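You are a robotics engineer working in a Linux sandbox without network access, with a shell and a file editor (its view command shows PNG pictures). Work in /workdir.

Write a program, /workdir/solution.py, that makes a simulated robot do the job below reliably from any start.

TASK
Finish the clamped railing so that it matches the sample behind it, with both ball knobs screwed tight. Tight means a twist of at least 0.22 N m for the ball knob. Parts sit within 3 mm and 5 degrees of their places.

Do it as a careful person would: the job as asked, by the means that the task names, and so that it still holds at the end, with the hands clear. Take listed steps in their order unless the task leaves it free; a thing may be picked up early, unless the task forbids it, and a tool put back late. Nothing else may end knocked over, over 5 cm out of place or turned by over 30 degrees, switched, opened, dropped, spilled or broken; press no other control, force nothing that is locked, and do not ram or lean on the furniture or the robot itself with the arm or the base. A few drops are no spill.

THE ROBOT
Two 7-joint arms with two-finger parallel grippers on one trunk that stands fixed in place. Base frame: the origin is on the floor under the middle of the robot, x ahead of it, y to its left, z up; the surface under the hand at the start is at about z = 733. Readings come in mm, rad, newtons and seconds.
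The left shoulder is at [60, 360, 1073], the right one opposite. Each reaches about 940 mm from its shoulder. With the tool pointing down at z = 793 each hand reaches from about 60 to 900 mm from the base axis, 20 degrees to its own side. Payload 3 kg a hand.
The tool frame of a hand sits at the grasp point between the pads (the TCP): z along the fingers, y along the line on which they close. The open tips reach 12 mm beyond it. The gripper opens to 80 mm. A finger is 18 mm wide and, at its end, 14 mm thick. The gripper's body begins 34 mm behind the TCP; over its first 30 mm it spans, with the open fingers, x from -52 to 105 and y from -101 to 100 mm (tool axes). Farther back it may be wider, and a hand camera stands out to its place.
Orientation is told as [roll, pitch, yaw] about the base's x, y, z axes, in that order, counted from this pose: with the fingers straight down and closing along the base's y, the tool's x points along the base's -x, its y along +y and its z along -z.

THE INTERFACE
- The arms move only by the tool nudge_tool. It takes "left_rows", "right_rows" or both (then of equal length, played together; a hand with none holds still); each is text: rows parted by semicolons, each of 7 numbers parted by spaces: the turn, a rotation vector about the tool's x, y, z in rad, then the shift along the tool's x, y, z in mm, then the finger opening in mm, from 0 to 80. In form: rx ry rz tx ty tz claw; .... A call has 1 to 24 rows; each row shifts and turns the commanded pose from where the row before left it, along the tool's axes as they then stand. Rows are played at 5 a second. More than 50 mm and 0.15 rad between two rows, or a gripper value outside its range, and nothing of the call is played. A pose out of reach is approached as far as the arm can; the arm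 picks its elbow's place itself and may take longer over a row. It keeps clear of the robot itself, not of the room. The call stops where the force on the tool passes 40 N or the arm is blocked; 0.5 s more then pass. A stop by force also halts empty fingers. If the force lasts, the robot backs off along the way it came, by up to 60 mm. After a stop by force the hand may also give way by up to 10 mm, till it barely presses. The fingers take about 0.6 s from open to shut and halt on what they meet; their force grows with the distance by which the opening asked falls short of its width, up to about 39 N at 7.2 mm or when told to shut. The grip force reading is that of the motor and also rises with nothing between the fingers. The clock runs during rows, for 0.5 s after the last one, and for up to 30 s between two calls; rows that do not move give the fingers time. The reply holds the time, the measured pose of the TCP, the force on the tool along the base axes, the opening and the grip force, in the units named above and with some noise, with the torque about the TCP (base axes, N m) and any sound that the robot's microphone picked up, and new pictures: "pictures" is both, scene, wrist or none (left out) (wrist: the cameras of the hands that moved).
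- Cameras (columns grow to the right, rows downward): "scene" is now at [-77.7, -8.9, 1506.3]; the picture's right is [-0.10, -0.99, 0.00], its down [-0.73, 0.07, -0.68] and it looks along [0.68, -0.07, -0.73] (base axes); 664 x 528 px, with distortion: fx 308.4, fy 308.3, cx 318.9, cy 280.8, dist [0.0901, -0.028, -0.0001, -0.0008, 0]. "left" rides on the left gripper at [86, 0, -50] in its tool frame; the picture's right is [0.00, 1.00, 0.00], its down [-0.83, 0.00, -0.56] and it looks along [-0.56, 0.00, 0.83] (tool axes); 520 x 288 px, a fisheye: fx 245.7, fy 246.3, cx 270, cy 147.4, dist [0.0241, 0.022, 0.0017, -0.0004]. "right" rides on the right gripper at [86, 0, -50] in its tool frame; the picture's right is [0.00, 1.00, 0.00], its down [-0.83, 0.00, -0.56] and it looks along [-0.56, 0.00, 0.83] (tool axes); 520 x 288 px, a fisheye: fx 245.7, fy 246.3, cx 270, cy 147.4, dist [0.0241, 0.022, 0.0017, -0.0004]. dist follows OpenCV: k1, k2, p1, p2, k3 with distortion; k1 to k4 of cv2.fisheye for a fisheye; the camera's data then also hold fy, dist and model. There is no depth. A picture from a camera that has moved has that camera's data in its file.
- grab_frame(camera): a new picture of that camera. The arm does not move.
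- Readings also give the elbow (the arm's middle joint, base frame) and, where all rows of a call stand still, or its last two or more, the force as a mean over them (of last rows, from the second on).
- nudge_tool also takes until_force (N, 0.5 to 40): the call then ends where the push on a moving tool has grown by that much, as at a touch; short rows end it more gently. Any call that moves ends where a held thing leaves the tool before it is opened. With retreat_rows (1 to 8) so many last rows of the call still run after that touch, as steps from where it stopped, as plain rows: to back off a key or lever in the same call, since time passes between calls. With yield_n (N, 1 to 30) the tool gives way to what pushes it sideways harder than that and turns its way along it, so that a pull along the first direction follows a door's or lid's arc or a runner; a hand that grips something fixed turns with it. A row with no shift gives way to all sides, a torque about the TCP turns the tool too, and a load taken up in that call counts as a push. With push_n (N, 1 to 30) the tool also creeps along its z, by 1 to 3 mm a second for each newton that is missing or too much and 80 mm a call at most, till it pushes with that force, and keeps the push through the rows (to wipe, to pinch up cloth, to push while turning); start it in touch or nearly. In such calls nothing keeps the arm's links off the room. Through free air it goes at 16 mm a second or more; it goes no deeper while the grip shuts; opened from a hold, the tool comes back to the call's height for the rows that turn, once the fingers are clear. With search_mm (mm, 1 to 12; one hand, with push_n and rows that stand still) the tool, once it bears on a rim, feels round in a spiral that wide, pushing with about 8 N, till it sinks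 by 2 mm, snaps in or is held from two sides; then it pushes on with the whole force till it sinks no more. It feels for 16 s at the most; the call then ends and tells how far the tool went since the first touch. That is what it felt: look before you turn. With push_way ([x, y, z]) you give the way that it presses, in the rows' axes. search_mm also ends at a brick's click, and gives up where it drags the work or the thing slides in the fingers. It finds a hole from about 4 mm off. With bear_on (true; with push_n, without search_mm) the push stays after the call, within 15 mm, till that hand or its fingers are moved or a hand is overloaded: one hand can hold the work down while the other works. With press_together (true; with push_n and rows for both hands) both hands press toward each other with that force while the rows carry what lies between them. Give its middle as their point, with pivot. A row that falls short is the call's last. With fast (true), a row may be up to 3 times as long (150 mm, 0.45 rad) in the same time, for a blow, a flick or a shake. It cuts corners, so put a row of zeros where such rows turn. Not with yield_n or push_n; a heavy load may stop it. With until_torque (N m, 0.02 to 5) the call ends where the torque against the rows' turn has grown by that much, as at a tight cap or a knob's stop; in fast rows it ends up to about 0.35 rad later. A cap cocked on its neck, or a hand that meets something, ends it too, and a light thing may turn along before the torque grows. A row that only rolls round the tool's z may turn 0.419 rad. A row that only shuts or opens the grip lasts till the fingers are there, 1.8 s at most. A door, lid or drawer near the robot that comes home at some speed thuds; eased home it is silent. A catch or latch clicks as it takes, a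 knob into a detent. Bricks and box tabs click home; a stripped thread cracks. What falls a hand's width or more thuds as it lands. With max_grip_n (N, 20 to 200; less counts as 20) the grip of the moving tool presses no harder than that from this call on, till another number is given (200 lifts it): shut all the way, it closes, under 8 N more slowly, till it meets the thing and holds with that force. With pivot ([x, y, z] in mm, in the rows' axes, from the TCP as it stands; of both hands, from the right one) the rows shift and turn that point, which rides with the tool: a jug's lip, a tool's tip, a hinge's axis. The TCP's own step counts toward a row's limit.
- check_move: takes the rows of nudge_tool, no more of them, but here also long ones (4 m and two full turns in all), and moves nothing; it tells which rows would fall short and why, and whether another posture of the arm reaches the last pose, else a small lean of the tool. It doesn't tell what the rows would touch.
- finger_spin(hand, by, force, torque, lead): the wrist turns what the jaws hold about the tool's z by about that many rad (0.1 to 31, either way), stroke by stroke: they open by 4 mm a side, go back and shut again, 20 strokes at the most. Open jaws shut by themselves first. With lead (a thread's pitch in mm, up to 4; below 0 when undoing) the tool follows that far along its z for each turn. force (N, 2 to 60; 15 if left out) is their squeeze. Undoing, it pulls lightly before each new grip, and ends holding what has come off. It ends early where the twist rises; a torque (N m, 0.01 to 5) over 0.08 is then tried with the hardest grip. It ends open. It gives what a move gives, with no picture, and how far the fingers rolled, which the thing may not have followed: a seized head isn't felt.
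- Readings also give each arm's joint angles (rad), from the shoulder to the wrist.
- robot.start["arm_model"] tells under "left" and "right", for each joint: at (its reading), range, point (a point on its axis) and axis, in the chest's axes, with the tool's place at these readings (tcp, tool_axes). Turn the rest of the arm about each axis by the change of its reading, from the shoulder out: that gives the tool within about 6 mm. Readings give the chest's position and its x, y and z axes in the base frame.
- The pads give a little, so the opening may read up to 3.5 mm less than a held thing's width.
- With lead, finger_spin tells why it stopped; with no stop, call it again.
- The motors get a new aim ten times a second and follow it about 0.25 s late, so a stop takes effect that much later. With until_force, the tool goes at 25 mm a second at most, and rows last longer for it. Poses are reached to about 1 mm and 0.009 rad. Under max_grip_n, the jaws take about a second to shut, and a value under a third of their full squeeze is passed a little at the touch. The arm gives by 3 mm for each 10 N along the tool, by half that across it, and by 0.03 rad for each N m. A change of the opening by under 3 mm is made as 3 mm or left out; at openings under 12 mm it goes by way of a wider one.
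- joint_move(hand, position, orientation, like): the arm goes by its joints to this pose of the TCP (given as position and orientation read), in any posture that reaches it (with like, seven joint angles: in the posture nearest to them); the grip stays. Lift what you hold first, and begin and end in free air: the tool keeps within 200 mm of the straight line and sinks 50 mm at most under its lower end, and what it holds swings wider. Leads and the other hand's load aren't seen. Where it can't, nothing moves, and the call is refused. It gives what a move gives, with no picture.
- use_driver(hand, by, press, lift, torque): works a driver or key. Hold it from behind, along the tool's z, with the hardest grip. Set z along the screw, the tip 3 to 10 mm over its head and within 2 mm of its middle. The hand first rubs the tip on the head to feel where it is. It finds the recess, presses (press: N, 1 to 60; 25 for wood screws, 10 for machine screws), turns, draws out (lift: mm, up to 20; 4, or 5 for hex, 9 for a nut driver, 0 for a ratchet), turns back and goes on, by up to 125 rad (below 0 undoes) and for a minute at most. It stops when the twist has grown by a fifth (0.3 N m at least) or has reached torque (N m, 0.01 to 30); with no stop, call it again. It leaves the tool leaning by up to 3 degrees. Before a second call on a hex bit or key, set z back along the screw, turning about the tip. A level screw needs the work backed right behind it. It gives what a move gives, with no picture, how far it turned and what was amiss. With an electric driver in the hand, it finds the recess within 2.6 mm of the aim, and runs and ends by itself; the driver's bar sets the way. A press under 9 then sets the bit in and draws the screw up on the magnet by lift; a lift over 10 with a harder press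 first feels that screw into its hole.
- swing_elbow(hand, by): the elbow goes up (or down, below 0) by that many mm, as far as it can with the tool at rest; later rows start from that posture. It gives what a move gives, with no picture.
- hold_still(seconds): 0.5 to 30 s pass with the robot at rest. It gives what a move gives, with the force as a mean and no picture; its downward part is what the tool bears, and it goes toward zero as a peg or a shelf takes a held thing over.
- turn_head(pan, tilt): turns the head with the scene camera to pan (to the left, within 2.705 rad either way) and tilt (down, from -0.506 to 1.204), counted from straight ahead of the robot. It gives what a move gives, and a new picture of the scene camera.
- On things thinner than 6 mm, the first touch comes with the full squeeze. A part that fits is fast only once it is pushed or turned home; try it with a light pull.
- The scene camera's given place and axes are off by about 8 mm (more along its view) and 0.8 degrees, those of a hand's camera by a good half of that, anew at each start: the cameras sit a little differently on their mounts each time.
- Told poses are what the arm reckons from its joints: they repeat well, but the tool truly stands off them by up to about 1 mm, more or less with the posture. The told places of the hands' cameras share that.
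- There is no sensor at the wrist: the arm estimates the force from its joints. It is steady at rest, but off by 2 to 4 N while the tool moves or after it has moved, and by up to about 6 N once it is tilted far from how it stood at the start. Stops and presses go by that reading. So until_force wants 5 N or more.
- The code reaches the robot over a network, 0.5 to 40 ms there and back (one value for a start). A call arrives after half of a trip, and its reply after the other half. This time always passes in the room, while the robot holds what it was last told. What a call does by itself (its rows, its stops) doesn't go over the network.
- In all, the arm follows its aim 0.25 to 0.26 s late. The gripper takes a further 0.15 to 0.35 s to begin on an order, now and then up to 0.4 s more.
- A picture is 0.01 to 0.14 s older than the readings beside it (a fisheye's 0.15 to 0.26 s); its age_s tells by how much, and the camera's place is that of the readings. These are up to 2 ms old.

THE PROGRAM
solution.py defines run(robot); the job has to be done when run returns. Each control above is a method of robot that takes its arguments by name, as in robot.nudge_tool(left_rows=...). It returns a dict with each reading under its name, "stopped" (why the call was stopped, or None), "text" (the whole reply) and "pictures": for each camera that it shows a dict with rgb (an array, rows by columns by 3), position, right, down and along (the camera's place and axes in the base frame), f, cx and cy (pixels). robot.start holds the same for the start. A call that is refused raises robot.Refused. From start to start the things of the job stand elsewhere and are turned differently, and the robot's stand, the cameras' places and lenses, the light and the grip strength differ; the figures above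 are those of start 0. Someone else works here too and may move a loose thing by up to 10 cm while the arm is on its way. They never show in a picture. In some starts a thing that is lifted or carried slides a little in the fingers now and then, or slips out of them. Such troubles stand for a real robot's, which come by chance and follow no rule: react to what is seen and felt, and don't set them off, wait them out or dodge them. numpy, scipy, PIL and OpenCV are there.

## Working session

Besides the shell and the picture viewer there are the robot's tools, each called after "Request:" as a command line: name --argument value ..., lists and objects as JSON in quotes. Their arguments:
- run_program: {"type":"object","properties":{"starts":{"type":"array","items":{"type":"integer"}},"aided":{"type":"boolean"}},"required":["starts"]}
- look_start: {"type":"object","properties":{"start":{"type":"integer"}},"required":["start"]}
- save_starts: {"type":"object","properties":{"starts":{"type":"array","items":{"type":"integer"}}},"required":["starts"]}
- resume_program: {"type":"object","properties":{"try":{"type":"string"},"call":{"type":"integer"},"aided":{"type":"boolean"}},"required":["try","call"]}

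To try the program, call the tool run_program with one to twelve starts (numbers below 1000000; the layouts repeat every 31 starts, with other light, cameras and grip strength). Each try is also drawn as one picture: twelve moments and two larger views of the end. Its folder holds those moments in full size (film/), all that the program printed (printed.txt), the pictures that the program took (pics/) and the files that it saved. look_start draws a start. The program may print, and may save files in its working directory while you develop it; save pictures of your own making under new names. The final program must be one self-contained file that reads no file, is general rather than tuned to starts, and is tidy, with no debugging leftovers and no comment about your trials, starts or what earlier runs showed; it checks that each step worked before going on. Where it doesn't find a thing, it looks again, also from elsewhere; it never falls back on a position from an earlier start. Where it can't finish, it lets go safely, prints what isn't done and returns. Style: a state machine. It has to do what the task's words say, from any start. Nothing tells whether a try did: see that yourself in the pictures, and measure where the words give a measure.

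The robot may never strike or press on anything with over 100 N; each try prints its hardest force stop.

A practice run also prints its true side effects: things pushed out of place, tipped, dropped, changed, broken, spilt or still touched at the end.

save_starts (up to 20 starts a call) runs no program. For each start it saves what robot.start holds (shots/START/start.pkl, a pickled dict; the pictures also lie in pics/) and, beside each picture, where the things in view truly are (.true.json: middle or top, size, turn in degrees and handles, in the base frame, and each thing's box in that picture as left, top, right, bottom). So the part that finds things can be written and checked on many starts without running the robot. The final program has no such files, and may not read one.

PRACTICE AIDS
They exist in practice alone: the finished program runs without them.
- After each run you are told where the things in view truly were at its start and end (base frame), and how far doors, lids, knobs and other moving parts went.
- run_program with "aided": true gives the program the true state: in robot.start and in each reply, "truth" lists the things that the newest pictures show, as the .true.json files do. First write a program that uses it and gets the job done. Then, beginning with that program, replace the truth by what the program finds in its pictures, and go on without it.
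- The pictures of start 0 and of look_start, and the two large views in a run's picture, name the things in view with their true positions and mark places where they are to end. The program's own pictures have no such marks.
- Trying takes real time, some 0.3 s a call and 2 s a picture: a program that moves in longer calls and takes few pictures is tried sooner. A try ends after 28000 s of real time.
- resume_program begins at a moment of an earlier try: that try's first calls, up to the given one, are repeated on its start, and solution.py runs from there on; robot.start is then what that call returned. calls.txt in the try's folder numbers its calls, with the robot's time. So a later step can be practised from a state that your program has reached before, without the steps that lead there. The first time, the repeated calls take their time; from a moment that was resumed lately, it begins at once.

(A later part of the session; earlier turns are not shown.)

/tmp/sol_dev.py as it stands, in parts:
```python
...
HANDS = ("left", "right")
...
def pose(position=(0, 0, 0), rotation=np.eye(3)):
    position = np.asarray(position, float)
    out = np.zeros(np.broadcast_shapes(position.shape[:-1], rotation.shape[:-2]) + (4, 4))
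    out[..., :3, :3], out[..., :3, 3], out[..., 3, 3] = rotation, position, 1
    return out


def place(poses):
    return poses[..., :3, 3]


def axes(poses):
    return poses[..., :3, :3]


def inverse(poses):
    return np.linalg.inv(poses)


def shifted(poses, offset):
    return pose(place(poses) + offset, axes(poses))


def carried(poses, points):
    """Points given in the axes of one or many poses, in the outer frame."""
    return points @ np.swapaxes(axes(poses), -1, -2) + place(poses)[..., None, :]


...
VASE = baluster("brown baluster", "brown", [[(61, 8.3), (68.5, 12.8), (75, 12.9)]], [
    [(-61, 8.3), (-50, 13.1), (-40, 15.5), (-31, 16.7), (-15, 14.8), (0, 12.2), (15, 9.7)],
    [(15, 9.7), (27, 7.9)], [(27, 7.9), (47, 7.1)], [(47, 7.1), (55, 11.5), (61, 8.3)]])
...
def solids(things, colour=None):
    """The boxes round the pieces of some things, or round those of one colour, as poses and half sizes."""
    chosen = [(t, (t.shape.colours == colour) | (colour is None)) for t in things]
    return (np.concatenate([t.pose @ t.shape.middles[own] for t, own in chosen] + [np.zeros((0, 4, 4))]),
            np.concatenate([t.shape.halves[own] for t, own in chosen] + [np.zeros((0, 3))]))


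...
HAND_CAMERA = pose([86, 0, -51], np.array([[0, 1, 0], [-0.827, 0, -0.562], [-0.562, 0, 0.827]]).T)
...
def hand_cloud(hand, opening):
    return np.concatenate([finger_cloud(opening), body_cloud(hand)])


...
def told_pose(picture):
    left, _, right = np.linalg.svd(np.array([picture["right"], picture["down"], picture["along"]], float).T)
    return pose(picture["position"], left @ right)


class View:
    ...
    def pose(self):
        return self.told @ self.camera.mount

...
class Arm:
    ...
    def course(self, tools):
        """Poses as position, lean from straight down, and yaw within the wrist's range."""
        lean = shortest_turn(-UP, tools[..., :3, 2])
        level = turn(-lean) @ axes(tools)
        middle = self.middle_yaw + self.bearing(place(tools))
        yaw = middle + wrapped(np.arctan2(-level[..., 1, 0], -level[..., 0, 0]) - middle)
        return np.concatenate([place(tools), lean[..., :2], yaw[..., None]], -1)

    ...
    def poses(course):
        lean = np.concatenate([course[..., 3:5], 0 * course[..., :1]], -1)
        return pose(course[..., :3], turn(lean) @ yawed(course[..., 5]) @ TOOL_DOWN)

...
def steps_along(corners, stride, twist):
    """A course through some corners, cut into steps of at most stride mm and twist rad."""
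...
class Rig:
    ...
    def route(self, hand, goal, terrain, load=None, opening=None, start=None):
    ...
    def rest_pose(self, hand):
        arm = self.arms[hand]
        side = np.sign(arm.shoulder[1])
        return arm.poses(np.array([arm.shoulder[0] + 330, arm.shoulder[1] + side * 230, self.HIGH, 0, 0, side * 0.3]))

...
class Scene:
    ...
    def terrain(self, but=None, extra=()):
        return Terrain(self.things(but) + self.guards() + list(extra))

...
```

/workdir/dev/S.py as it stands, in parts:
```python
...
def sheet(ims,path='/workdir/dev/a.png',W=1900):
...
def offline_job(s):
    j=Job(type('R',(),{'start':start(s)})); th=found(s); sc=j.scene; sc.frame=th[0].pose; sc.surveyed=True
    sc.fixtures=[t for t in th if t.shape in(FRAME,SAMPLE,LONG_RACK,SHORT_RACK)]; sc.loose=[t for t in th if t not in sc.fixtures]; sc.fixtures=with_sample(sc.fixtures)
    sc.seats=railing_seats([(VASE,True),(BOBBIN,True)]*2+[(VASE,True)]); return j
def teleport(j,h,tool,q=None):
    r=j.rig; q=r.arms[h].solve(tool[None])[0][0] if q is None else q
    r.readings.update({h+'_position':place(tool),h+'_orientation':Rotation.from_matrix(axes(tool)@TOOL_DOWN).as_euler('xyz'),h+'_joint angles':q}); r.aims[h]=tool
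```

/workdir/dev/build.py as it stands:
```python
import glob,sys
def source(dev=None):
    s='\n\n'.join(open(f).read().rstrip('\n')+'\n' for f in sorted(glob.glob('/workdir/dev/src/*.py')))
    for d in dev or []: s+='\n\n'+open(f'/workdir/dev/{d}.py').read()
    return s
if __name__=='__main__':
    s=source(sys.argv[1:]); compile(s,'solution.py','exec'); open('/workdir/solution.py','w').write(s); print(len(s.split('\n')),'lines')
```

Request:
run_program --starts '[1079,1081,1082,1083,1084,1074,1075,1067]'

```text
start 1079: the program ran to its end; ended at 1688 s after 520 calls; force stops 0; side effects: none; picture: runs/035_start1079/film.png
truly, at the start (base frame, mm): brown vase baluster middle [728.0, 306.0, 749.0], turned -48.0 degrees; teal bobbin baluster middle [760.0, -410.0, 828.0], turned -90.0 degrees; brown vase baluster middle [613.0, 11.0, 749.0], turned 174.0 degrees; teal bobbin baluster middle [830.0, -410.0, 828.0], turned -90.0 degrees; brown vase baluster middle [855.0, -22.0, 749.0], turned -13.0 degrees; top rail middle [699.0, -35.0, 746.0], turned -95.0 degrees; ball knob middle [577.0, -239.0, 757.0], turned -112.0 degrees; ball knob middle [632.0, -490.0, 757.0], turned -128.0 degrees
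truly, at the end (base frame, mm): brown vase baluster middle [790.0, 11.0, 844.0], turned 158.0 degrees; teal bobbin baluster middle [790.0, -45.0, 844.0], turned -64.0 degrees; brown vase baluster middle [790.0, -212.0, 844.0], turned 42.0 degrees; teal bobbin baluster middle [790.0, -156.0, 844.0], turned -42.0 degrees; brown vase baluster middle [790.0, -100.0, 844.0], turned 35.0 degrees; top rail middle [791.0, -100.0, 932.0], turned -90.0 degrees; ball knob middle [790.0, -278.0, 969.0], turned -117.0 degrees; ball knob middle [790.0, 78.0, 969.0], turned 5.0 degrees
Setback: the right hand did not get there: stopped in row 4 (right hand): the held thing left the tool; the commanded pose is now the measured one.
Setback: the teal baluster did not come up: stopped in row 5 (right hand): the held thing left the tool; the commanded pose is now the measured one.
Setback: the brown baluster met something.
The railing is finished and both ball knobs are tight.

start 1081: the program ran to its end; ended at 1770 s after 582 calls; force stops 0; side effects: none; picture: runs/035_start1081/film.png
truly, at the start (base frame, mm): brown vase baluster middle [668.0, 274.0, 749.0], turned 92.0 degrees; teal bobbin baluster middle [710.0, -310.0, 828.0], turned -90.0 degrees; brown vase baluster middle [508.0, 210.0, 749.0], turned 125.0 degrees; teal bobbin baluster middle [780.0, -310.0, 828.0], turned -90.0 degrees; brown vase baluster middle [811.0, 18.0, 749.0], turned 9.0 degrees; top rail middle [586.0, 30.0, 746.0], turned -88.0 degrees; ball knob middle [616.0, -264.0, 757.0], turned -95.0 degrees; ball knob middle [601.0, -362.0, 757.0], turned -142.0 degrees
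truly, at the end (base frame, mm): brown vase baluster middle [740.0, 0.0, 844.0], turned 47.0 degrees; teal bobbin baluster middle [740.0, -57.0, 844.0], turned -57.0 degrees; brown vase baluster middle [740.0, 111.0, 844.0], turned -176.0 degrees; teal bobbin baluster middle [741.0, 56.0, 844.0], turned -138.0 degrees; brown vase baluster middle [740.0, -112.0, 844.0], turned -50.0 degrees; top rail middle [739.0, 1.0, 932.0], turned -90.0 degrees; ball knob middle [740.0, 178.0, 969.0], turned -65.0 degrees; ball knob middle [740.0, -178.0, 969.0], turned -130.0 degrees
Setback: the right hand did not get there: stopped in row 7 (right hand): the held thing left the tool; the commanded pose is now the measured one.
Setback: the top rail did not come up: stopped in row 5 (right hand): the held thing left the tool; the commanded pose is now the measured one.
Setback: the right hand did not get there: stopped in row 6 (right hand): the held thing left the tool; the commanded pose is now the measured one.
Setback: the left hand did not get there: stopped in row 7 (left hand): the held thing left the tool; the commanded pose is now the measured one.
Setback: the ball knob did not stay where it was laid.
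The railing is finished and both ball knobs are tight.

start 1082: the program ran to its end; ended at 1185 s after 372 calls; force stops 2, the hardest at 64 N; side effects: none; picture: runs/035_start1082/film.png
truly, at the start (base frame, mm): brown vase baluster middle [614.0, 404.0, 749.0], turned 63.0 degrees; teal bobbin baluster middle [660.0, -310.0, 828.0], turned -90.0 degrees; brown vase baluster middle [839.0, 292.0, 749.0], turned -4.0 degrees; teal bobbin baluster middle [730.0, -310.0, 828.0], turned -90.0 degrees; brown vase baluster middle [640.0, 4.0, 749.0], turned -180.0 degrees; top rail middle [566.0, 61.0, 746.0], turned -90.0 degrees; ball knob middle [572.0, -275.0, 757.0], turned -82.0 degrees; ball knob middle [488.0, -270.0, 757.0], turned -106.0 degrees
truly, at the end (base frame, mm): brown vase baluster middle [690.0, -112.0, 844.0], turned 62.0 degrees; teal bobbin baluster middle [690.0, 56.0, 844.0], turned -49.0 degrees; brown vase baluster middle [690.0, 112.0, 844.0], turned 88.0 degrees; teal bobbin baluster middle [690.0, -56.0, 844.0], turned -53.0 degrees; brown vase baluster middle [690.0, 0.0, 844.0], turned 24.0 degrees; top rail middle [690.0, 0.0, 932.0], turned -90.0 degrees; ball knob middle [690.0, -178.0, 969.0], turned -82.0 degrees; ball knob middle [690.0, 178.0, 969.0], turned -92.0 degrees
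Setback: the left hand did not get there: stopped in row 3 (left hand): the force on the tool passed its limit at 64 N (the readings are from after the stop); the commanded pose is now the measured one.
The railing is finished and both ball knobs are tight.

start 1083: the program ran to its end; ended at 1077 s after 324 calls; force stops 0; side effects: none; picture: runs/035_start1083/film.png
truly, at the start (base frame, mm): brown vase baluster middle [741.0, 201.0, 749.0], turned 69.0 degrees; teal bobbin baluster middle [660.0, -510.0, 828.0], turned -90.0 degrees; brown vase baluster middle [768.0, -111.0, 749.0], turned 28.0 degrees; teal bobbin baluster middle [730.0, -510.0, 828.0], turned -90.0 degrees; brown vase baluster middle [838.0, 47.0, 749.0], turned 165.0 degrees; top rail middle [542.0, -216.0, 746.0], turned -82.0 degrees; ball knob middle [538.0, -471.0, 757.0], turned -117.0 degrees; ball knob middle [588.0, -564.0, 757.0], turned -79.0 degrees
truly, at the end (base frame, mm): brown vase baluster middle [690.0, -201.0, 844.0], turned 25.0 degrees; teal bobbin baluster middle [690.0, -144.0, 844.0], turned -32.0 degrees; brown vase baluster middle [690.0, -89.0, 844.0], turned -145.0 degrees; teal bobbin baluster middle [690.0, -256.0, 844.0], turned -36.0 degrees; brown vase baluster middle [690.0, -313.0, 844.0], turned 71.0 degrees; top rail middle [690.0, -201.0, 932.0], turned -90.0 degrees; ball knob middle [690.0, -378.0, 969.0], turned -113.0 degrees; ball knob middle [690.0, -22.0, 969.0], turned -49.0 degrees
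The railing is finished and both ball knobs are tight.

start 1084: the program ran to its end; ended at 995 s after 289 calls; force stops 0; side effects: none; picture: runs/035_start1084/film.png
truly, at the start (base frame, mm): brown vase baluster middle [565.0, 370.0, 749.0], turned -37.0 degrees; teal bobbin baluster middle [660.0, -360.0, 828.0], turned -90.0 degrees; brown vase baluster middle [834.0, 298.0, 749.0], turned -151.0 degrees; teal bobbin baluster middle [730.0, -360.0, 828.0], turned -90.0 degrees; brown vase baluster middle [615.0, 5.0, 759.0], turned -163.0 degrees; top rail middle [553.0, -19.0, 746.0], turned -85.0 degrees; ball knob middle [559.0, -344.0, 757.0], turned -51.0 degrees; ball knob middle [455.0, -405.0, 757.0], turned 20.0 degrees; finished railing sample middle [959.0, -152.0, 892.0], turned -96.0 degrees
truly, at the end (base frame, mm): brown vase baluster middle [690.0, 62.0, 844.0], turned 61.0 degrees; teal bobbin baluster middle [690.0, -106.0, 844.0], turned -39.0 degrees; brown vase baluster middle [690.0, -49.0, 844.0], turned 47.0 degrees; teal bobbin baluster middle [690.0, 6.0, 844.0], turned -38.0 degrees; brown vase baluster middle [690.0, -162.0, 844.0], turned -33.0 degrees; top rail middle [690.0, -50.0, 932.0], turned -90.0 degrees; ball knob middle [690.0, -228.0, 969.0], turned -47.0 degrees; ball knob middle [690.0, 128.0, 969.0], turned 65.0 degrees
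The railing is finished and both ball knobs are tight.

start 1074: the program ran to its end; ended at 1269 s after 323 calls; force stops 0; side effects: none; picture: runs/035_start1074/film.png
truly, at the start (base frame, mm): brown vase baluster middle [811.0, -13.0, 749.0], turned -168.0 degrees; teal bobbin baluster middle [710.0, -460.0, 828.0], turned -90.0 degrees; brown vase baluster middle [727.0, 108.0, 749.0], turned 95.0 degrees; teal bobbin baluster middle [780.0, -460.0, 828.0], turned -90.0 degrees; brown vase baluster middle [734.0, 255.0, 749.0], turned -78.0 degrees; top rail middle [613.0, -137.0, 746.0], turned -101.0 degrees; ball knob middle [505.0, -327.0, 757.0], turned -77.0 degrees; ball knob middle [583.0, -428.0, 757.0], turned -71.0 degrees
truly, at the end (base frame, mm): brown vase baluster middle [739.0, -151.0, 844.0], turned 160.0 degrees; teal bobbin baluster middle [740.0, -94.0, 844.0], turned -27.0 degrees; brown vase baluster middle [740.0, -262.0, 844.0], turned 39.0 degrees; teal bobbin baluster middle [740.0, -206.0, 844.0], turned -47.0 degrees; brown vase baluster middle [739.0, -38.0, 844.0], turned 138.0 degrees; top rail middle [740.0, -150.0, 932.0], turned -90.0 degrees; ball knob middle [740.0, -328.0, 969.0], turned -88.0 degrees; ball knob middle [740.0, 28.0, 969.0], turned 99.0 degrees
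The railing is finished and both ball knobs are tight.

start 1075: the program ran to its end; ended at 1396 s after 462 calls; force stops 0; side effects: none; picture: runs/035_start1075/film.png
truly, at the start (base frame, mm): brown vase baluster middle [819.0, -222.0, 749.0], turned -64.0 degrees; teal bobbin baluster middle [660.0, -710.0, 828.0], turned -90.0 degrees; brown vase baluster middle [638.0, -215.0, 749.0], turned 149.0 degrees; teal bobbin baluster middle [730.0, -710.0, 828.0], turned -90.0 degrees; brown vase baluster middle [814.0, -58.0, 749.0], turned 51.0 degrees; top rail middle [532.0, -338.0, 746.0], turned -79.0 degrees; ball knob middle [424.0, -552.0, 757.0], turned 60.0 degrees; ball knob middle [515.0, -787.0, 757.0], turned 85.0 degrees
truly, at the end (base frame, mm): brown vase baluster middle [690.0, -512.0, 844.0], turned 70.0 degrees; teal bobbin baluster middle [690.0, -344.0, 844.0], turned -100.0 degrees; brown vase baluster middle [690.0, -400.0, 844.0], turned 64.0 degrees; teal bobbin baluster middle [690.0, -456.0, 844.0], turned -107.0 degrees; brown vase baluster middle [691.0, -288.0, 844.0], turned -142.0 degrees; top rail middle [690.0, -399.0, 932.0], turned -90.0 degrees; ball knob middle [690.0, -222.0, 969.0], turned 93.0 degrees; ball knob middle [690.0, -578.0, 969.0], turned 106.0 degrees
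Setback: the fingers met something beside the brown baluster.
Setback: the fingers met something beside the brown baluster.
Setback: something is in the way under the brown baluster.
Setback: something is in the way under the brown baluster.
Setback: something is in the way under the brown baluster.
The railing is finished and both ball knobs are tight.

start 1067: the program ran to its end; ended at 1300 s after 390 calls; force stops 0; side effects: none; picture: runs/035_start1067/film.png
truly, at the start (base frame, mm): brown vase baluster middle [645.0, -75.0, 749.0], turned 176.0 degrees; teal bobbin baluster middle [660.0, -360.0, 828.0], turned -90.0 degrees; brown vase baluster middle [586.0, 5.0, 760.0], turned 117.0 degrees; teal bobbin baluster middle [730.0, -360.0, 828.0], turned -90.0 degrees; brown vase baluster middle [829.0, 71.0, 749.0], turned -76.0 degrees; top rail middle [532.0, -81.0, 746.0], turned -90.0 degrees; ball knob middle [603.0, -305.0, 757.0], turned -113.0 degrees; ball knob middle [681.0, -458.0, 757.0], turned -68.0 degrees
truly, at the end (base frame, mm): brown vase baluster middle [690.0, -50.0, 844.0], turned -2.0 degrees; teal bobbin baluster middle [690.0, -105.0, 844.0], turned -44.0 degrees; brown vase baluster middle [690.0, -162.0, 844.0], turned 160.0 degrees; teal bobbin baluster middle [690.0, 6.0, 844.0], turned -42.0 degrees; brown vase baluster middle [690.0, 62.0, 844.0], turned 84.0 degrees; top rail middle [689.0, -49.0, 932.0], turned -90.0 degrees; ball knob middle [690.0, 128.0, 969.0], turned -74.0 degrees; ball knob middle [690.0, -228.0, 969.0], turned -48.0 degrees
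The railing is finished and both ball knobs are tight.
```

```bash
cd /workdir; ls runs/035_start1082 runs/035_start1082/film; ls runs/035_start1082/pics | wc -l; ls runs/035_start1082/pics | grep png | tr '\n' ' '; head -5 runs/035_start1082/calls.txt; cat runs/035_start1082/printed.txt; cat dev/rs.py
```

```text
runs/035_start1082:
calls.txt
film
film.png
pics
printed.txt
solution.py

runs/035_start1082/film:
00_0s.png
01_36s.png
02_80s.png
03_173s.png
04_271s.png
05_349s.png
06_426s.png
07_574s.png
08_700s.png
09_912s.png
10_1093s.png
11_1185s.png
236
000_left.png 000_right.png 000_scene.png 006_scene.png 008_left.png 011_scene.png 013_left.png 016_left.png 018_left.png 022_left.png 025_left.png 027_left.png 030_left.png 035_right.png 037_right.png 040_right.png 044_right.png 047_right.png 049_right.png 052_right.png 055_scene.png 058_right.png 060_right.png 069_right.png 072_scene.png 076_left.png 078_left.png 086_left.png 095_scene.png 097_left.png 099_left.png 101_left.png 106_right.png 108_right.png 110_right.png 113_scene.png 115_left.png 117_left.png 124_left.png 126_left.png 133_left.png 136_scene.png 138_left.png 140_left.png 147_left.png 150_left.png 152_right.png 159_left.png 160_right.png 163_scene.png 165_left.png 167_left.png 174_left.png 176_left.png 182_left.png 184_scene.png 187_right.png 189_right.png 196_right.png 199_right.png 201_left.png 208_right.png 209_left.png 213_scene.png 215_left.png 217_left.png 223_left.png 227_left.png 233_left.png 236_scene.png 239_right.png 241_right.png 247_right.png 250_right.png 252_left.png 258_right.png 259_left.png 265_scene.png 267_right.png 269_right.png 275_right.png 278_right.png 280_left.png 287_right.png 288_left.png 291_scene.png 293_right.png 295_right.png 301_right.png 303_right.png 305_left.png 312_right.png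 313_left.png 316_scene.png 318_right.png 320_right.png 326_right.png 328_right.png 330_left.png 337_right.png 338_left.png 341_scene.png 343_right.png 345_right.png 351_right.png 353_right.png 356_left.png 369_right.png 370_left.png 374_scene.png 377_left.png 379_left.png 385_left.png 388_left.png 391_right.png 405_left.png 406_right.png 410_scene.png 1 2.8 s nudge_tool
2 4.1 s joint_move
3 7.4 s nudge_tool
4 8.8 s joint_move
5 8.8 s grab_frame
Setback: the left hand did not get there: stopped in row 3 (left hand): the force on the tool passed its limit at 64 N (the readings are from after the stop); the commanded pose is now the measured one.
The railing is finished and both ball knobs are tight.
# rs.py run call -> tail_state.py (state 'choose' at that call)
from S import *
import base64,zlib
D=Dump(sys.argv[1]); st=[s for s in D.d['states'] if s[1]==int(sys.argv[2])][-1]
s0=dict(D.d['start']); s0.pop('truth',None); s0['pictures']={n:dict(p,rgb=np.asarray(p['rgb'])*0+128) for n,p in s0['pictures'].items()}
blob=base64.b64encode(zlib.compress(pickle.dumps((s0,st,D.d['cams'])))).decode()
open('/workdir/dev/tail_state.py','w').write(f'''
def restore(robot):
    import pickle,zlib,base64
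    s0,(n,c,F,fx,lo,se,r),cams=pickle.loads(zlib.decompress(base64.b64decode("{blob}")))
    j=Job(type('R',(),{{'start':s0}})); rig=j.rig; rig.robot=robot; rig.readings.update(r); rig.readings.update(robot.start); G=globals()
    rig.aims={{h:rig.tool(h) for h in HANDS}}; rig.openings={{h:min(rig.width(h),80) for h in HANDS}}
    for k,(w,o) in cams.items(): rig.cameras[k].white=w; rig.cameras[k].adjust(o)
    sc=j.scene; sc.frame=F; sc.surveyed=True; sc.fixtures=[Thing(G[n],p) for n,p in fx]; sc.loose=[Thing(G[n],p,l) for n,p,l in lo]
    sc.seats=railing_seats([(VASE,True),(BOBBIN,True)]*2+[(VASE,True)])
    for seat,(f,t) in zip(sc.seats,se): seat.part=Thing(seat.shape,F@seat.local) if f else None; seat.tight=t
    return j,n
''')
print(st[0],st[1],len(blob))
```

View /workdir/runs/035_start1082/film.png

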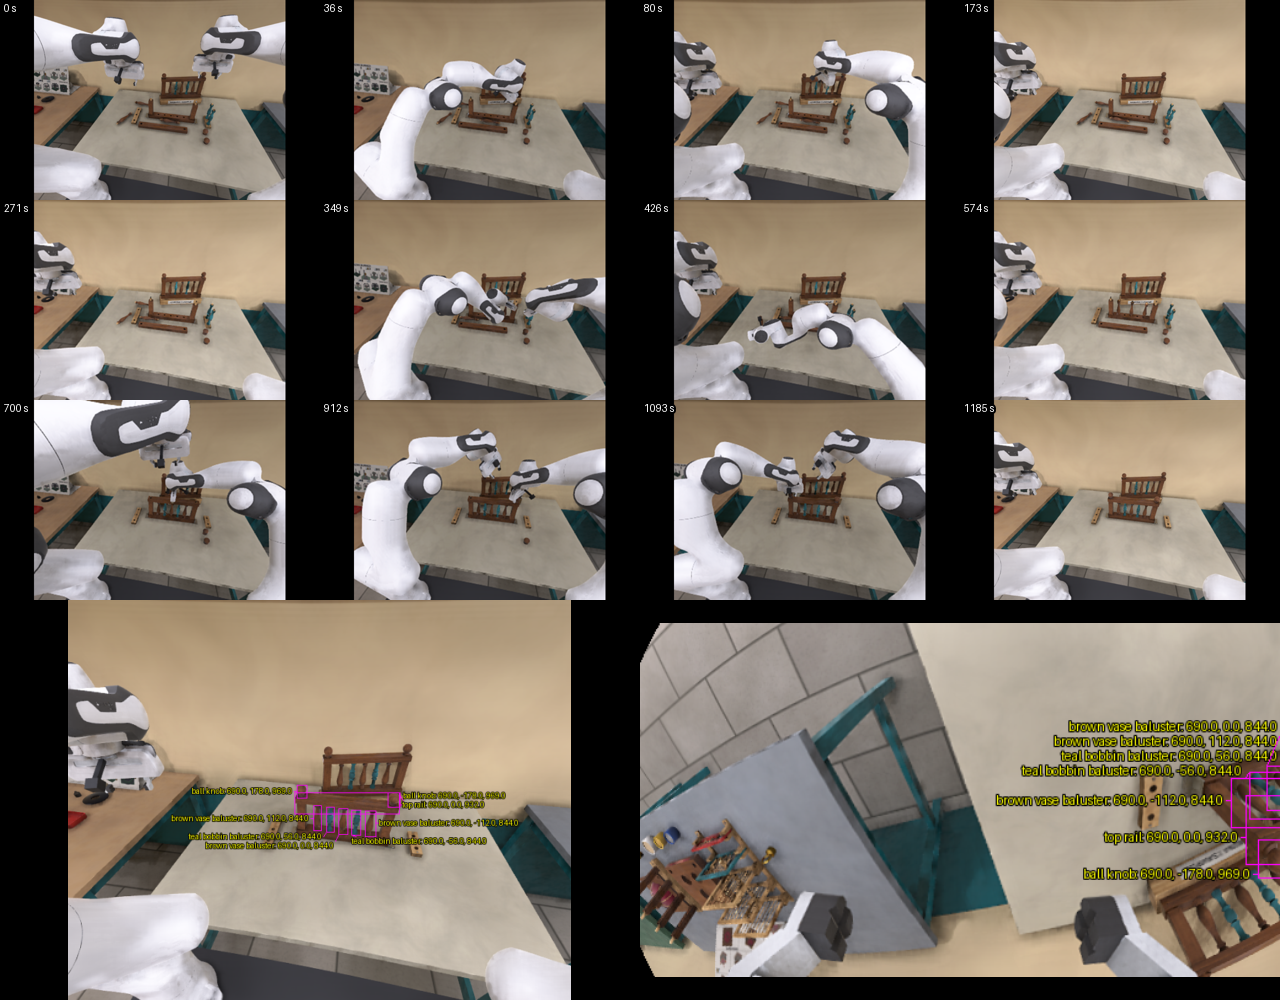

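```bash
cd /workdir; sed -n 58,92p runs/035_start1082/calls.txt | tr '\n' ';'; cd runs/035_start1082/pics; python3 - <<'EOF'
import cv2,json,numpy as np
ims=[]
for n in ['072_scene','095_scene','076_left','078_left','086_left']:
    im=cv2.imread(n+'.png'); j=json.load(open(n+'.json')); print(n,{k:j[k] for k in j if k in('position','along','right')})
    if 'scene' in n: im=cv2.resize(im[130:380,180:510],None,fx=2.4,fy=2.4,interpolation=cv2.INTER_CUBIC)
    ims.append(im)
top=np.hstack(ims[:2]); bot=np.hstack(ims[2:]); W=max(top.shape[1],bot.shape[1])
cv2.imwrite('/workdir/dev/a.png',np.vstack([cv2.copyMakeBorder(i,0,0,0,W-i.shape[1],0) for i in (top,bot)]))
EOF
```

```text
58 172.9 s grab_frame;59 203.1 s nudge_tool;60 204.2 s nudge_tool;61 204.2 s grab_frame;62 207.7 s nudge_tool;63 207.7 s grab_frame;64 208.9 s nudge_tool;65 210.8 s nudge_tool;66 212.9 s nudge_tool;67 218.2 s nudge_tool;68 220.2 s nudge_tool;69 224.4 s nudge_tool;70 224.4 s grab_frame;71 225.7 s nudge_tool;72 226.9 s nudge_tool;73 228.4 s nudge_tool;74 230.6 s nudge_tool;75 234.1 s nudge_tool;76 238.9 s nudge_tool;77 240.0 s joint_move;78 240.0 s grab_frame;79 244.3 s nudge_tool;80 244.3 s grab_frame;81 247.2 s nudge_tool;82 247.2 s grab_frame;83 250.9 s nudge_tool;84 250.9 s grab_frame;85 254.5 s nudge_tool;86 258.8 s nudge_tool;87 259.9 s nudge_tool;88 259.9 s grab_frame;89 263.1 s nudge_tool;90 263.2 s grab_frame;91 267.2 s nudge_tool;92 267.3 s grab_frame;072_scene {'position': [-72.6, 15.6, 1516.8], 'right': [0.1681, -0.9858, 0.0], 'along': [0.7499, 0.1279, -0.6491]}
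095_scene {'position': [-72.5, 15.5, 1516.8], 'right': [0.1681, -0.9858, -0.0001], 'along': [0.7499, 0.1279, -0.6491]}
076_left {'position': [650.2, 109.9, 954.3], 'right': [0.9988, -0.0492, 0.0033], 'along': [0.0003, -0.0603, -0.9981]}
078_left {'position': [650.8, 110.5, 888.8], 'right': [0.9988, -0.0494, 0.0032], 'along': [0.0002, -0.0603, -0.9981]}
086_left {'position': [646.5, 206.7, 947.8], 'right': [0.9988, -0.0492, 0.0033], 'along': [0.0004, -0.0603, -0.9981]}
```

View /workdir/dev/a.png

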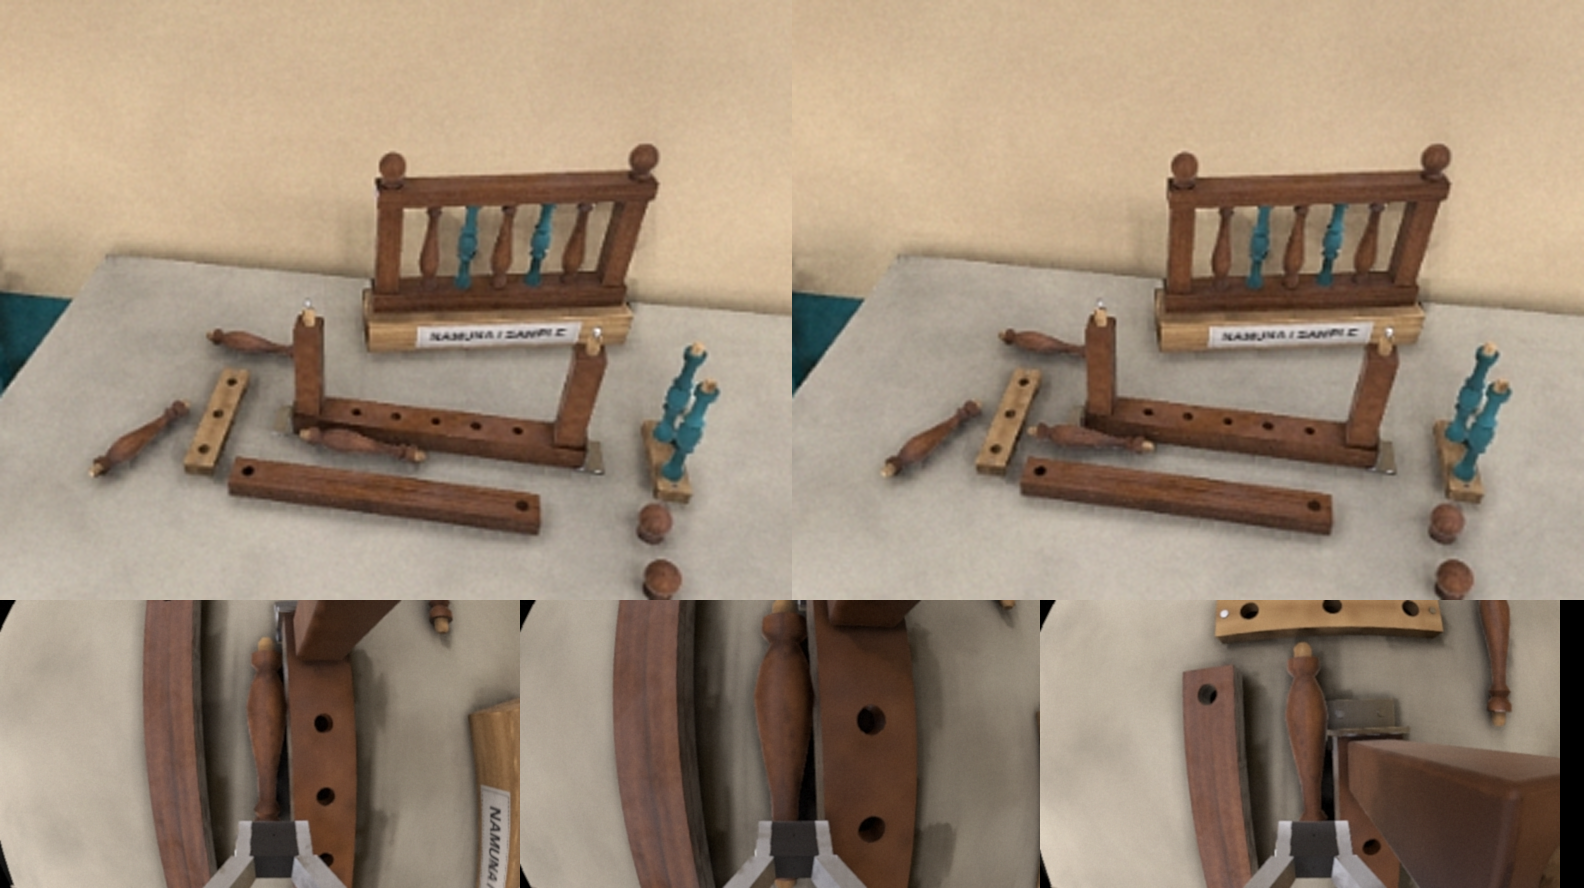

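```bash
cd /workdir/dev; export OMP_NUM_THREADS=1 OPENBLAS_NUM_THREADS=1; sed -n 30,200p S.py | grep -n -A14 "def offline_job\|def teleport"; cat ../runs/035_start1082/pics/086_left.json | head -50 | tr '\n' ' '
```

```text
65:def offline_job(s):
66-    j=Job(type('R',(),{'start':start(s)})); th=found(s); sc=j.scene; sc.frame=th[0].pose; sc.surveyed=True
67-    sc.fixtures=[t for t in th if t.shape in(FRAME,SAMPLE,LONG_RACK,SHORT_RACK)]; sc.loose=[t for t in th if t not in sc.fixtures]; sc.fixtures=with_sample(sc.fixtures)
68-    sc.seats=railing_seats([(VASE,True),(BOBBIN,True)]*2+[(VASE,True)]); return j
69:def teleport(j,h,tool,q=None):
70-    r=j.rig; q=r.arms[h].solve(tool[None])[0][0] if q is None else q
71-    r.readings.update({h+'_position':place(tool),h+'_orientation':Rotation.from_matrix(axes(tool)@TOOL_DOWN).as_euler('xyz'),h+'_joint angles':q}); r.aims[h]=tool
{"position": [646.5, 206.7, 947.8], "right": [0.9988, -0.0492, 0.0033], "down": [-0.0494, -0.997, 0.0602], "along": [0.0004, -0.0603, -0.9981], "f": 245.7, "cx": 270.0, "cy": 147.4, "fy": 246.3, "dist": [0.0241, 0.022, 0.0017, -0.0004], "model": "fisheye", "age_s": 0.21}
```

```bash
cd /workdir/dev; export OMP_NUM_THREADS=1 OPENBLAS_NUM_THREADS=1; cat > t81.py <<'EOF'
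from S import *
j=offline_job(28); sc,rig=j.scene,j.rig
for h in HANDS: teleport(j,h,rig.rest_pose(h))
p=json.load(open('../runs/035_start1082/pics/086_left.json'))
tool=told_pose(p)@inverse(HAND_CAMERA); print(place(tool),axes(tool)); print(place(sc.frame))
v=min((t for t in sc.loose if t.shape is VASE),key=lambda t:abs(t.pose[1,3]-100)); v.pose=shifted(v.pose,[0,95,0])
teleport(j,'left',tool); rig.readings['left_gripper_width']=0; T=sc.terrain()
path=rig.route('left',rig.rest_pose('left'),T,opening=80); print(None if path is None else place(path))
def dist(tool,op):
    c=carried(tool,hand_cloud('left',op)); B,H=solids([sc.fixtures[0]])
    d=np.linalg.norm(np.maximum(np.abs(carried(inverse(B),c))-H[:,None],0),axis=-1); b,k=np.unravel_index(d.argmin(),d.shape); return d.min().round(1),place(B[b]).round(),hand_cloud('left',op)[k].round()
print('start',dist(tool,0),dist(tool,80))
if path is not None:
    a=rig.arms['left']; c=steps_along(a.course(np.concatenate([tool[None],path[:5]])),8,1)
    for t in a.poses(c): print(place(t).round(),dist(t,0),dist(t,80)[::2])
EOF
python3 t81.py
```

```text
[644.44 158.9  859.99] [[ 0.04  1.    0.03]
 [ 0.86 -0.05  0.51]
 [ 0.51  0.   -0.86]]
[690.02  -0.   769.36]
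[[ 644.44  158.9   894.99]
 [ 644.44  158.9   929.99]
 [ 644.44  158.9   965.  ]
 [ 644.44  158.9  1000.  ]
 [ 644.44  158.9  1035.  ]
 [ 644.44  158.9  1070.  ]
 [ 644.44  158.9  1105.  ]
 [ 644.44  158.9  1140.  ]
 [ 631.04  181.58 1140.  ]
 [ 617.65  204.27 1140.  ]
 [ 604.26  226.95 1140.  ]
 [ 590.87  249.63 1140.  ]
 [ 577.47  272.32 1140.  ]
 [ 564.08  295.   1140.  ]
 [ 550.69  317.69 1140.  ]
 [ 537.29  340.37 1140.  ]
 [ 523.9   363.05 1140.  ]
 [ 510.51  385.74 1140.  ]
 [ 497.12  408.42 1140.  ]
 [ 483.72  431.1  1140.  ]
 [ 470.33  453.79 1140.  ]
 [ 456.94  476.47 1140.  ]
 [ 443.54  499.15 1140.  ]
 [ 430.15  521.84 1140.  ]
 [ 416.76  544.52 1140.  ]
 [ 403.36  567.2  1140.  ]
 [ 389.97  589.89 1140.  ]]
start (np.float64(2.8), array([690., 178., 844.]), array([ 21.,  36., -34.])) (np.float64(0.0), array([690., 178., 844.]), array([ 0., 40., 12.]))
[644. 159. 867.] (np.float64(2.8), array([690., 178., 844.]), array([ 21.,  36., -34.])) (np.float64(0.0), array([ 0., 40., 12.]))
[644. 159. 874.] (np.float64(2.8), array([690., 178., 844.]), array([ 21.,  36., -34.])) (np.float64(0.0), array([ 0., 40., 12.]))
[644. 159. 881.] (np.float64(3.4), array([690., 178., 844.]), array([ 21.,  36., -34.])) (np.float64(0.0), array([ 0., 40., 12.]))
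[644. 159. 888.] (np.float64(9.1), array([690., 178., 844.]), array([ 10.,  21., -20.])) (np.float64(0.0), array([ 0., 40., 12.]))
[644. 159. 895.] (np.float64(9.1), array([690., 178., 844.]), array([ 10.,  21., -20.])) (np.float64(0.0), array([ 0., 40., 12.]))
[644. 159. 902.] (np.float64(10.4), array([690., 178., 844.]), array([ 10.,  21., -20.])) (np.float64(0.0), array([ 0., 40., 12.]))
[644. 159. 909.] (np.float64(12.6), array([690., 178., 844.]), array([10., 16., -8.])) (np.float64(0.0), array([ 0., 40., 12.]))
[644. 159. 916.] (np.float64(13.9), array([690., 178., 844.]), array([ 9., 14., 12.])) (np.float64(0.0), array([ 0., 40., 12.]))
[644. 159. 923.] (np.float64(13.9), array([690., 178., 844.]), array([ 9., 14., 12.])) (np.float64(0.0), array([ 0., 40., 12.]))
[644. 159. 930.] (np.float64(14.3), array([690., 178., 844.]), array([ 0., 14., 12.])) (np.float64(0.0), array([ 9., 40., 12.]))
[644. 159. 937.] (np.float64(15.5), array([690., 178., 844.]), array([-9., 14., 12.])) (np.float64(0.0), array([ 9., 40., 12.]))
[644. 159. 944.] (np.float64(18.1), array([690., 178., 844.]), array([-9., 14., 12.])) (np.float64(0.0), array([ 9., 40., 12.]))
[644. 159. 951.] (np.float64(22.7), array([690., 178., 844.]), array([-9., 14., 12.])) (np.float64(2.0), array([ 9., 40., 12.]))
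[644. 159. 958.] (np.float64(24.3), array([690., 178., 931.]), array([ 0., 14., 12.])) (np.float64(3.3), array([ 9., 40., 12.]))
[644. 159. 965.] (np.float64(26.5), array([690., 178., 931.]), array([ 0., 14., 12.])) (np.float64(3.9), array([ 9., 40., 12.]))
[644. 159. 972.] (np.float64(28.4), array([690., 178., 950.]), array([ 9., 14., 12.])) (np.float64(9.6), array([ 9., 40., 12.]))
[644. 159. 979.] (np.float64(31.1), array([690., 178., 950.]), array([ 0., 14., 12.])) (np.float64(15.8), array([ 0., 40., 12.]))
[644. 159. 986.] (np.float64(34.2), array([690., 178., 950.]), array([ 0., 14., 12.])) (np.float64(21.4), array([ 0., 40., 12.]))
[644. 159. 993.] (np.float64(38.5), array([690., 178., 950.]), array([ 0., 14., 12.])) (np.float64(27.7), array([ 0., 40., 12.]))
[ 644.  159. 1000.] (np.float64(42.8), array([690., 178., 950.]), array([-9., 14., 12.])) (np.float64(33.5), array([-9., 40., 12.]))
[ 644.  159. 1007.] (np.float64(47.7), array([690., 178., 950.]), array([-9., 14., 12.])) (np.float64(39.5), array([-9., 40., 12.]))
[ 644.  159. 1014.] (np.float64(53.0), array([690., 178., 950.]), array([-9., 14., 12.])) (np.float64(45.8), array([-9., 40., 12.]))
[ 644.  159. 1021.] (np.float64(58.7), array([690., 178., 950.]), array([-9., 14., 12.])) (np.float64(52.3), array([-9., 40., 12.]))
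[ 644.  159. 1028.] (np.float64(64.6), array([690., 178., 950.]), array([-9., 14., 12.])) (np.float64(58.9), array([-9., 40., 12.]))
[ 644.  159. 1035.] (np.float64(70.7), array([690., 178., 950.]), array([-9., 14., 12.])) (np.float64(65.5), array([-9., 40., 12.]))
```

```bash
cd /workdir; ls runs/035_start1075/pics | grep png | tr '\n' ' '; echo; ls runs/035_start1075/film
```

```text
000_left.png 000_right.png 000_scene.png 006_scene.png 008_right.png 011_scene.png 014_left.png 016_left.png 020_left.png 023_left.png 025_left.png 028_left.png 030_left.png 036_right.png 040_right.png 042_right.png 046_right.png 048_right.png 051_right.png 053_right.png 057_scene.png 060_right.png 062_right.png 069_right.png 072_scene.png 074_right.png 077_right.png 084_right.png 087_right.png 094_right.png 098_scene.png 101_right.png 104_right.png 110_right.png 114_right.png 117_left.png 124_right.png 125_left.png 133_scene.png 136_right.png 138_right.png 148_scene.png 151_left.png 153_left.png 155_left.png 160_right.png 162_right.png 164_right.png 167_scene.png 170_right.png 172_right.png 182_scene.png 184_left.png 186_left.png 188_left.png 194_right.png 196_right.png 198_right.png 201_scene.png 203_right.png 205_right.png 211_right.png 214_right.png 220_right.png 222_scene.png 224_right.png 226_right.png 232_right.png 236_right.png 238_left.png 244_right.png 245_left.png 251_scene.png 253_right.png 255_right.png 261_right.png 264_right.png 270_right.png 272_right.png 277_right.png 287_scene.png 290_left.png 292_left.png 294_left.png 299_right.png 301_right.png 303_right.png 305_scene.png 307_left.png 309_left.png 315_left.png 317_left.png 322_left.png 324_left.png 331_left.png 333_scene.png 336_right.png 338_right.png 344_right.png 347_right.png 351_left.png 358_right.png 359_left.png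 365_scene.png 367_right.png 369_right.png 375_right.png 378_right.png 381_left.png 388_right.png 389_left.png 392_scene.png 394_right.png 396_right.png 402_right.png 405_right.png 407_left.png 413_right.png 414_left.png 420_scene.png 422_right.png 424_right.png 430_right.png 432_right.png 434_left.png 440_right.png 441_left.png 444_scene.png 446_right.png 448_right.png 454_right.png 456_right.png 469_right.png 471_scene.png 473_right.png 475_right.png 481_right.png 483_right.png 486_left.png 498_right.png 499_left.png 502_scene.png 
00_0s.png
01_30s.png
02_115s.png
03_191s.png
04_284s.png
05_404s.png
06_590s.png
07_760s.png
08_880s.png
09_1009s.png
10_1245s.png
11_1396s.png
```

View /workdir/runs/035_start1075/film.png

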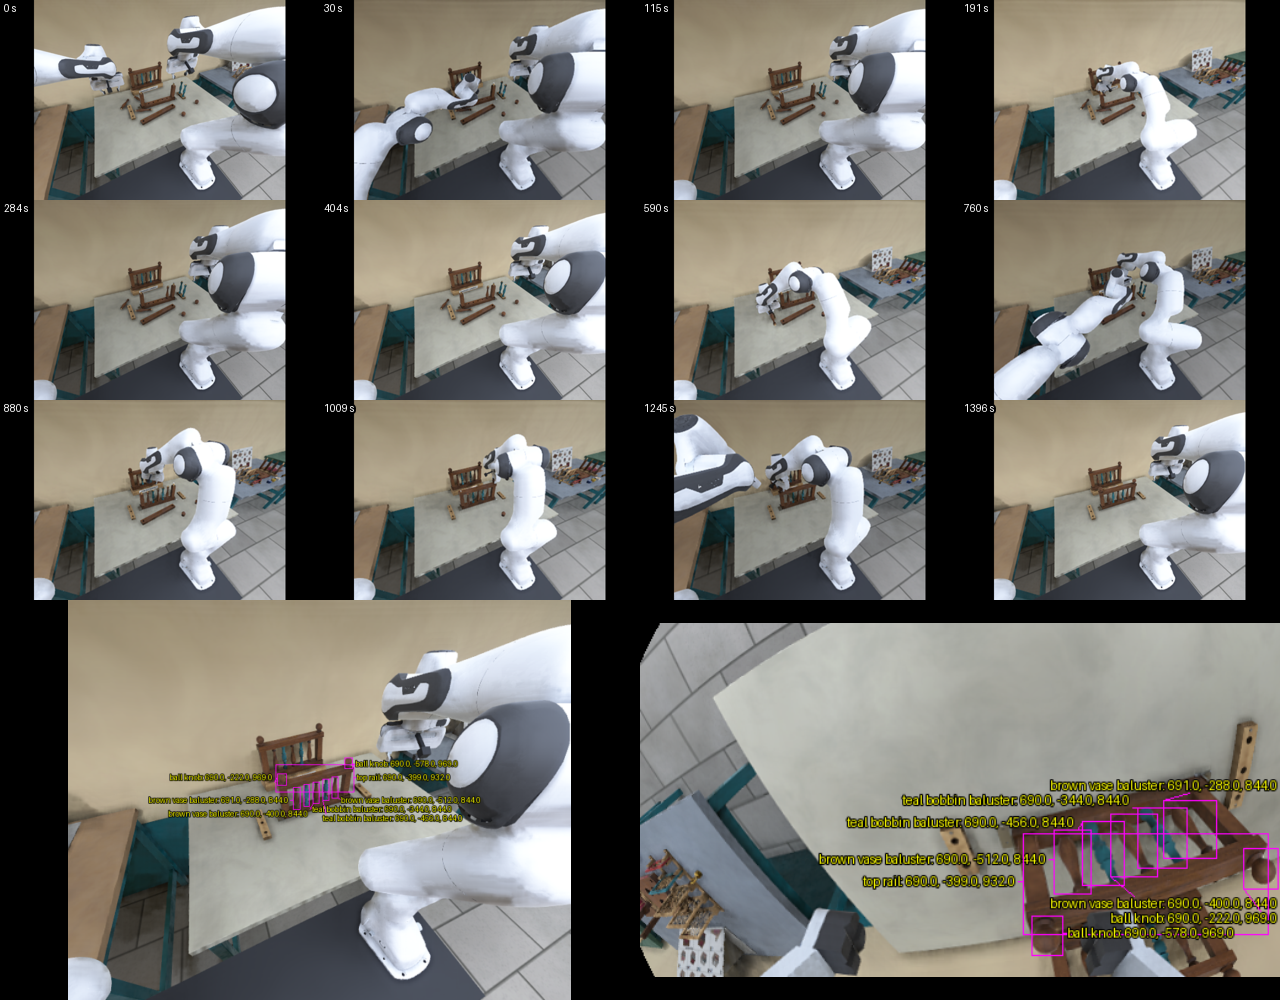

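```bash
cd /workdir/dev; cat > t82.py <<'EOF'
from S import *
run=sys.argv[1]; ims=[]
for n in sys.argv[2:]:
    f=glob.glob(f'../runs/{run}/pics/{n}_*.png')[0]; im=cv2.imread(f); p=json.load(open(f[:-3]+'json'))
    if 'scene' not in f:
        t=told_pose(p)@inverse(HAND_CAMERA); print(n,f[-9:-4],place(t),'z',t[:3,2],'y',t[:3,1])
    else: im=cv2.resize(im[190:400,180:450],None,fx=1.9,fy=1.9,interpolation=cv2.INTER_CUBIC)
    cv2.putText(im,n,(5,20),0,0.7,(0,255,255),2); ims.append(im)
sheet(ims,W=1600)
EOF
python3 t82.py 035_start1075 136 138 172 205 255 261 264 270 272 277 251 287
```

```text
136 right [786.29 -40.84 847.68] z [ 0.23 -0.06 -0.97] y [0.63 0.77 0.1 ]
138 right [786.28 -40.73 782.85] z [ 0.23 -0.06 -0.97] y [0.63 0.77 0.1 ]
172 right [786.52 -40.27 783.34] z [ 0.23 -0.06 -0.97] y [-0.63 -0.77 -0.1 ]
205 right [755.73 -16.15 784.77] z [ 0.03  0.1  -0.99] y [0.63 0.77 0.1 ]
255 right [ 649.75 -143.5   785.59] z [ 0.13 -0.27 -0.96] y [-0.94  0.27 -0.21]
261 right [ 649.22 -144.44  851.59] z [ 0.13 -0.26 -0.96] y [-0.94  0.28 -0.21]
264 right [621.91 -80.16 785.63] z [-0.23 -0.   -0.97] y [-0.01  1.   -0.  ]
270 right [621.46 -79.33 811.86] z [-0.24 -0.   -0.97] y [-0.01  1.    0.  ]
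272 right [ 611.31 -115.48  784.51] z [-0.14  0.08 -0.99] y [ 0.5   0.87 -0.01]
277 right [ 612.34 -117.33  808.78] z [-0.16  0.09 -0.98] y [0.5  0.87 0.  ]
```

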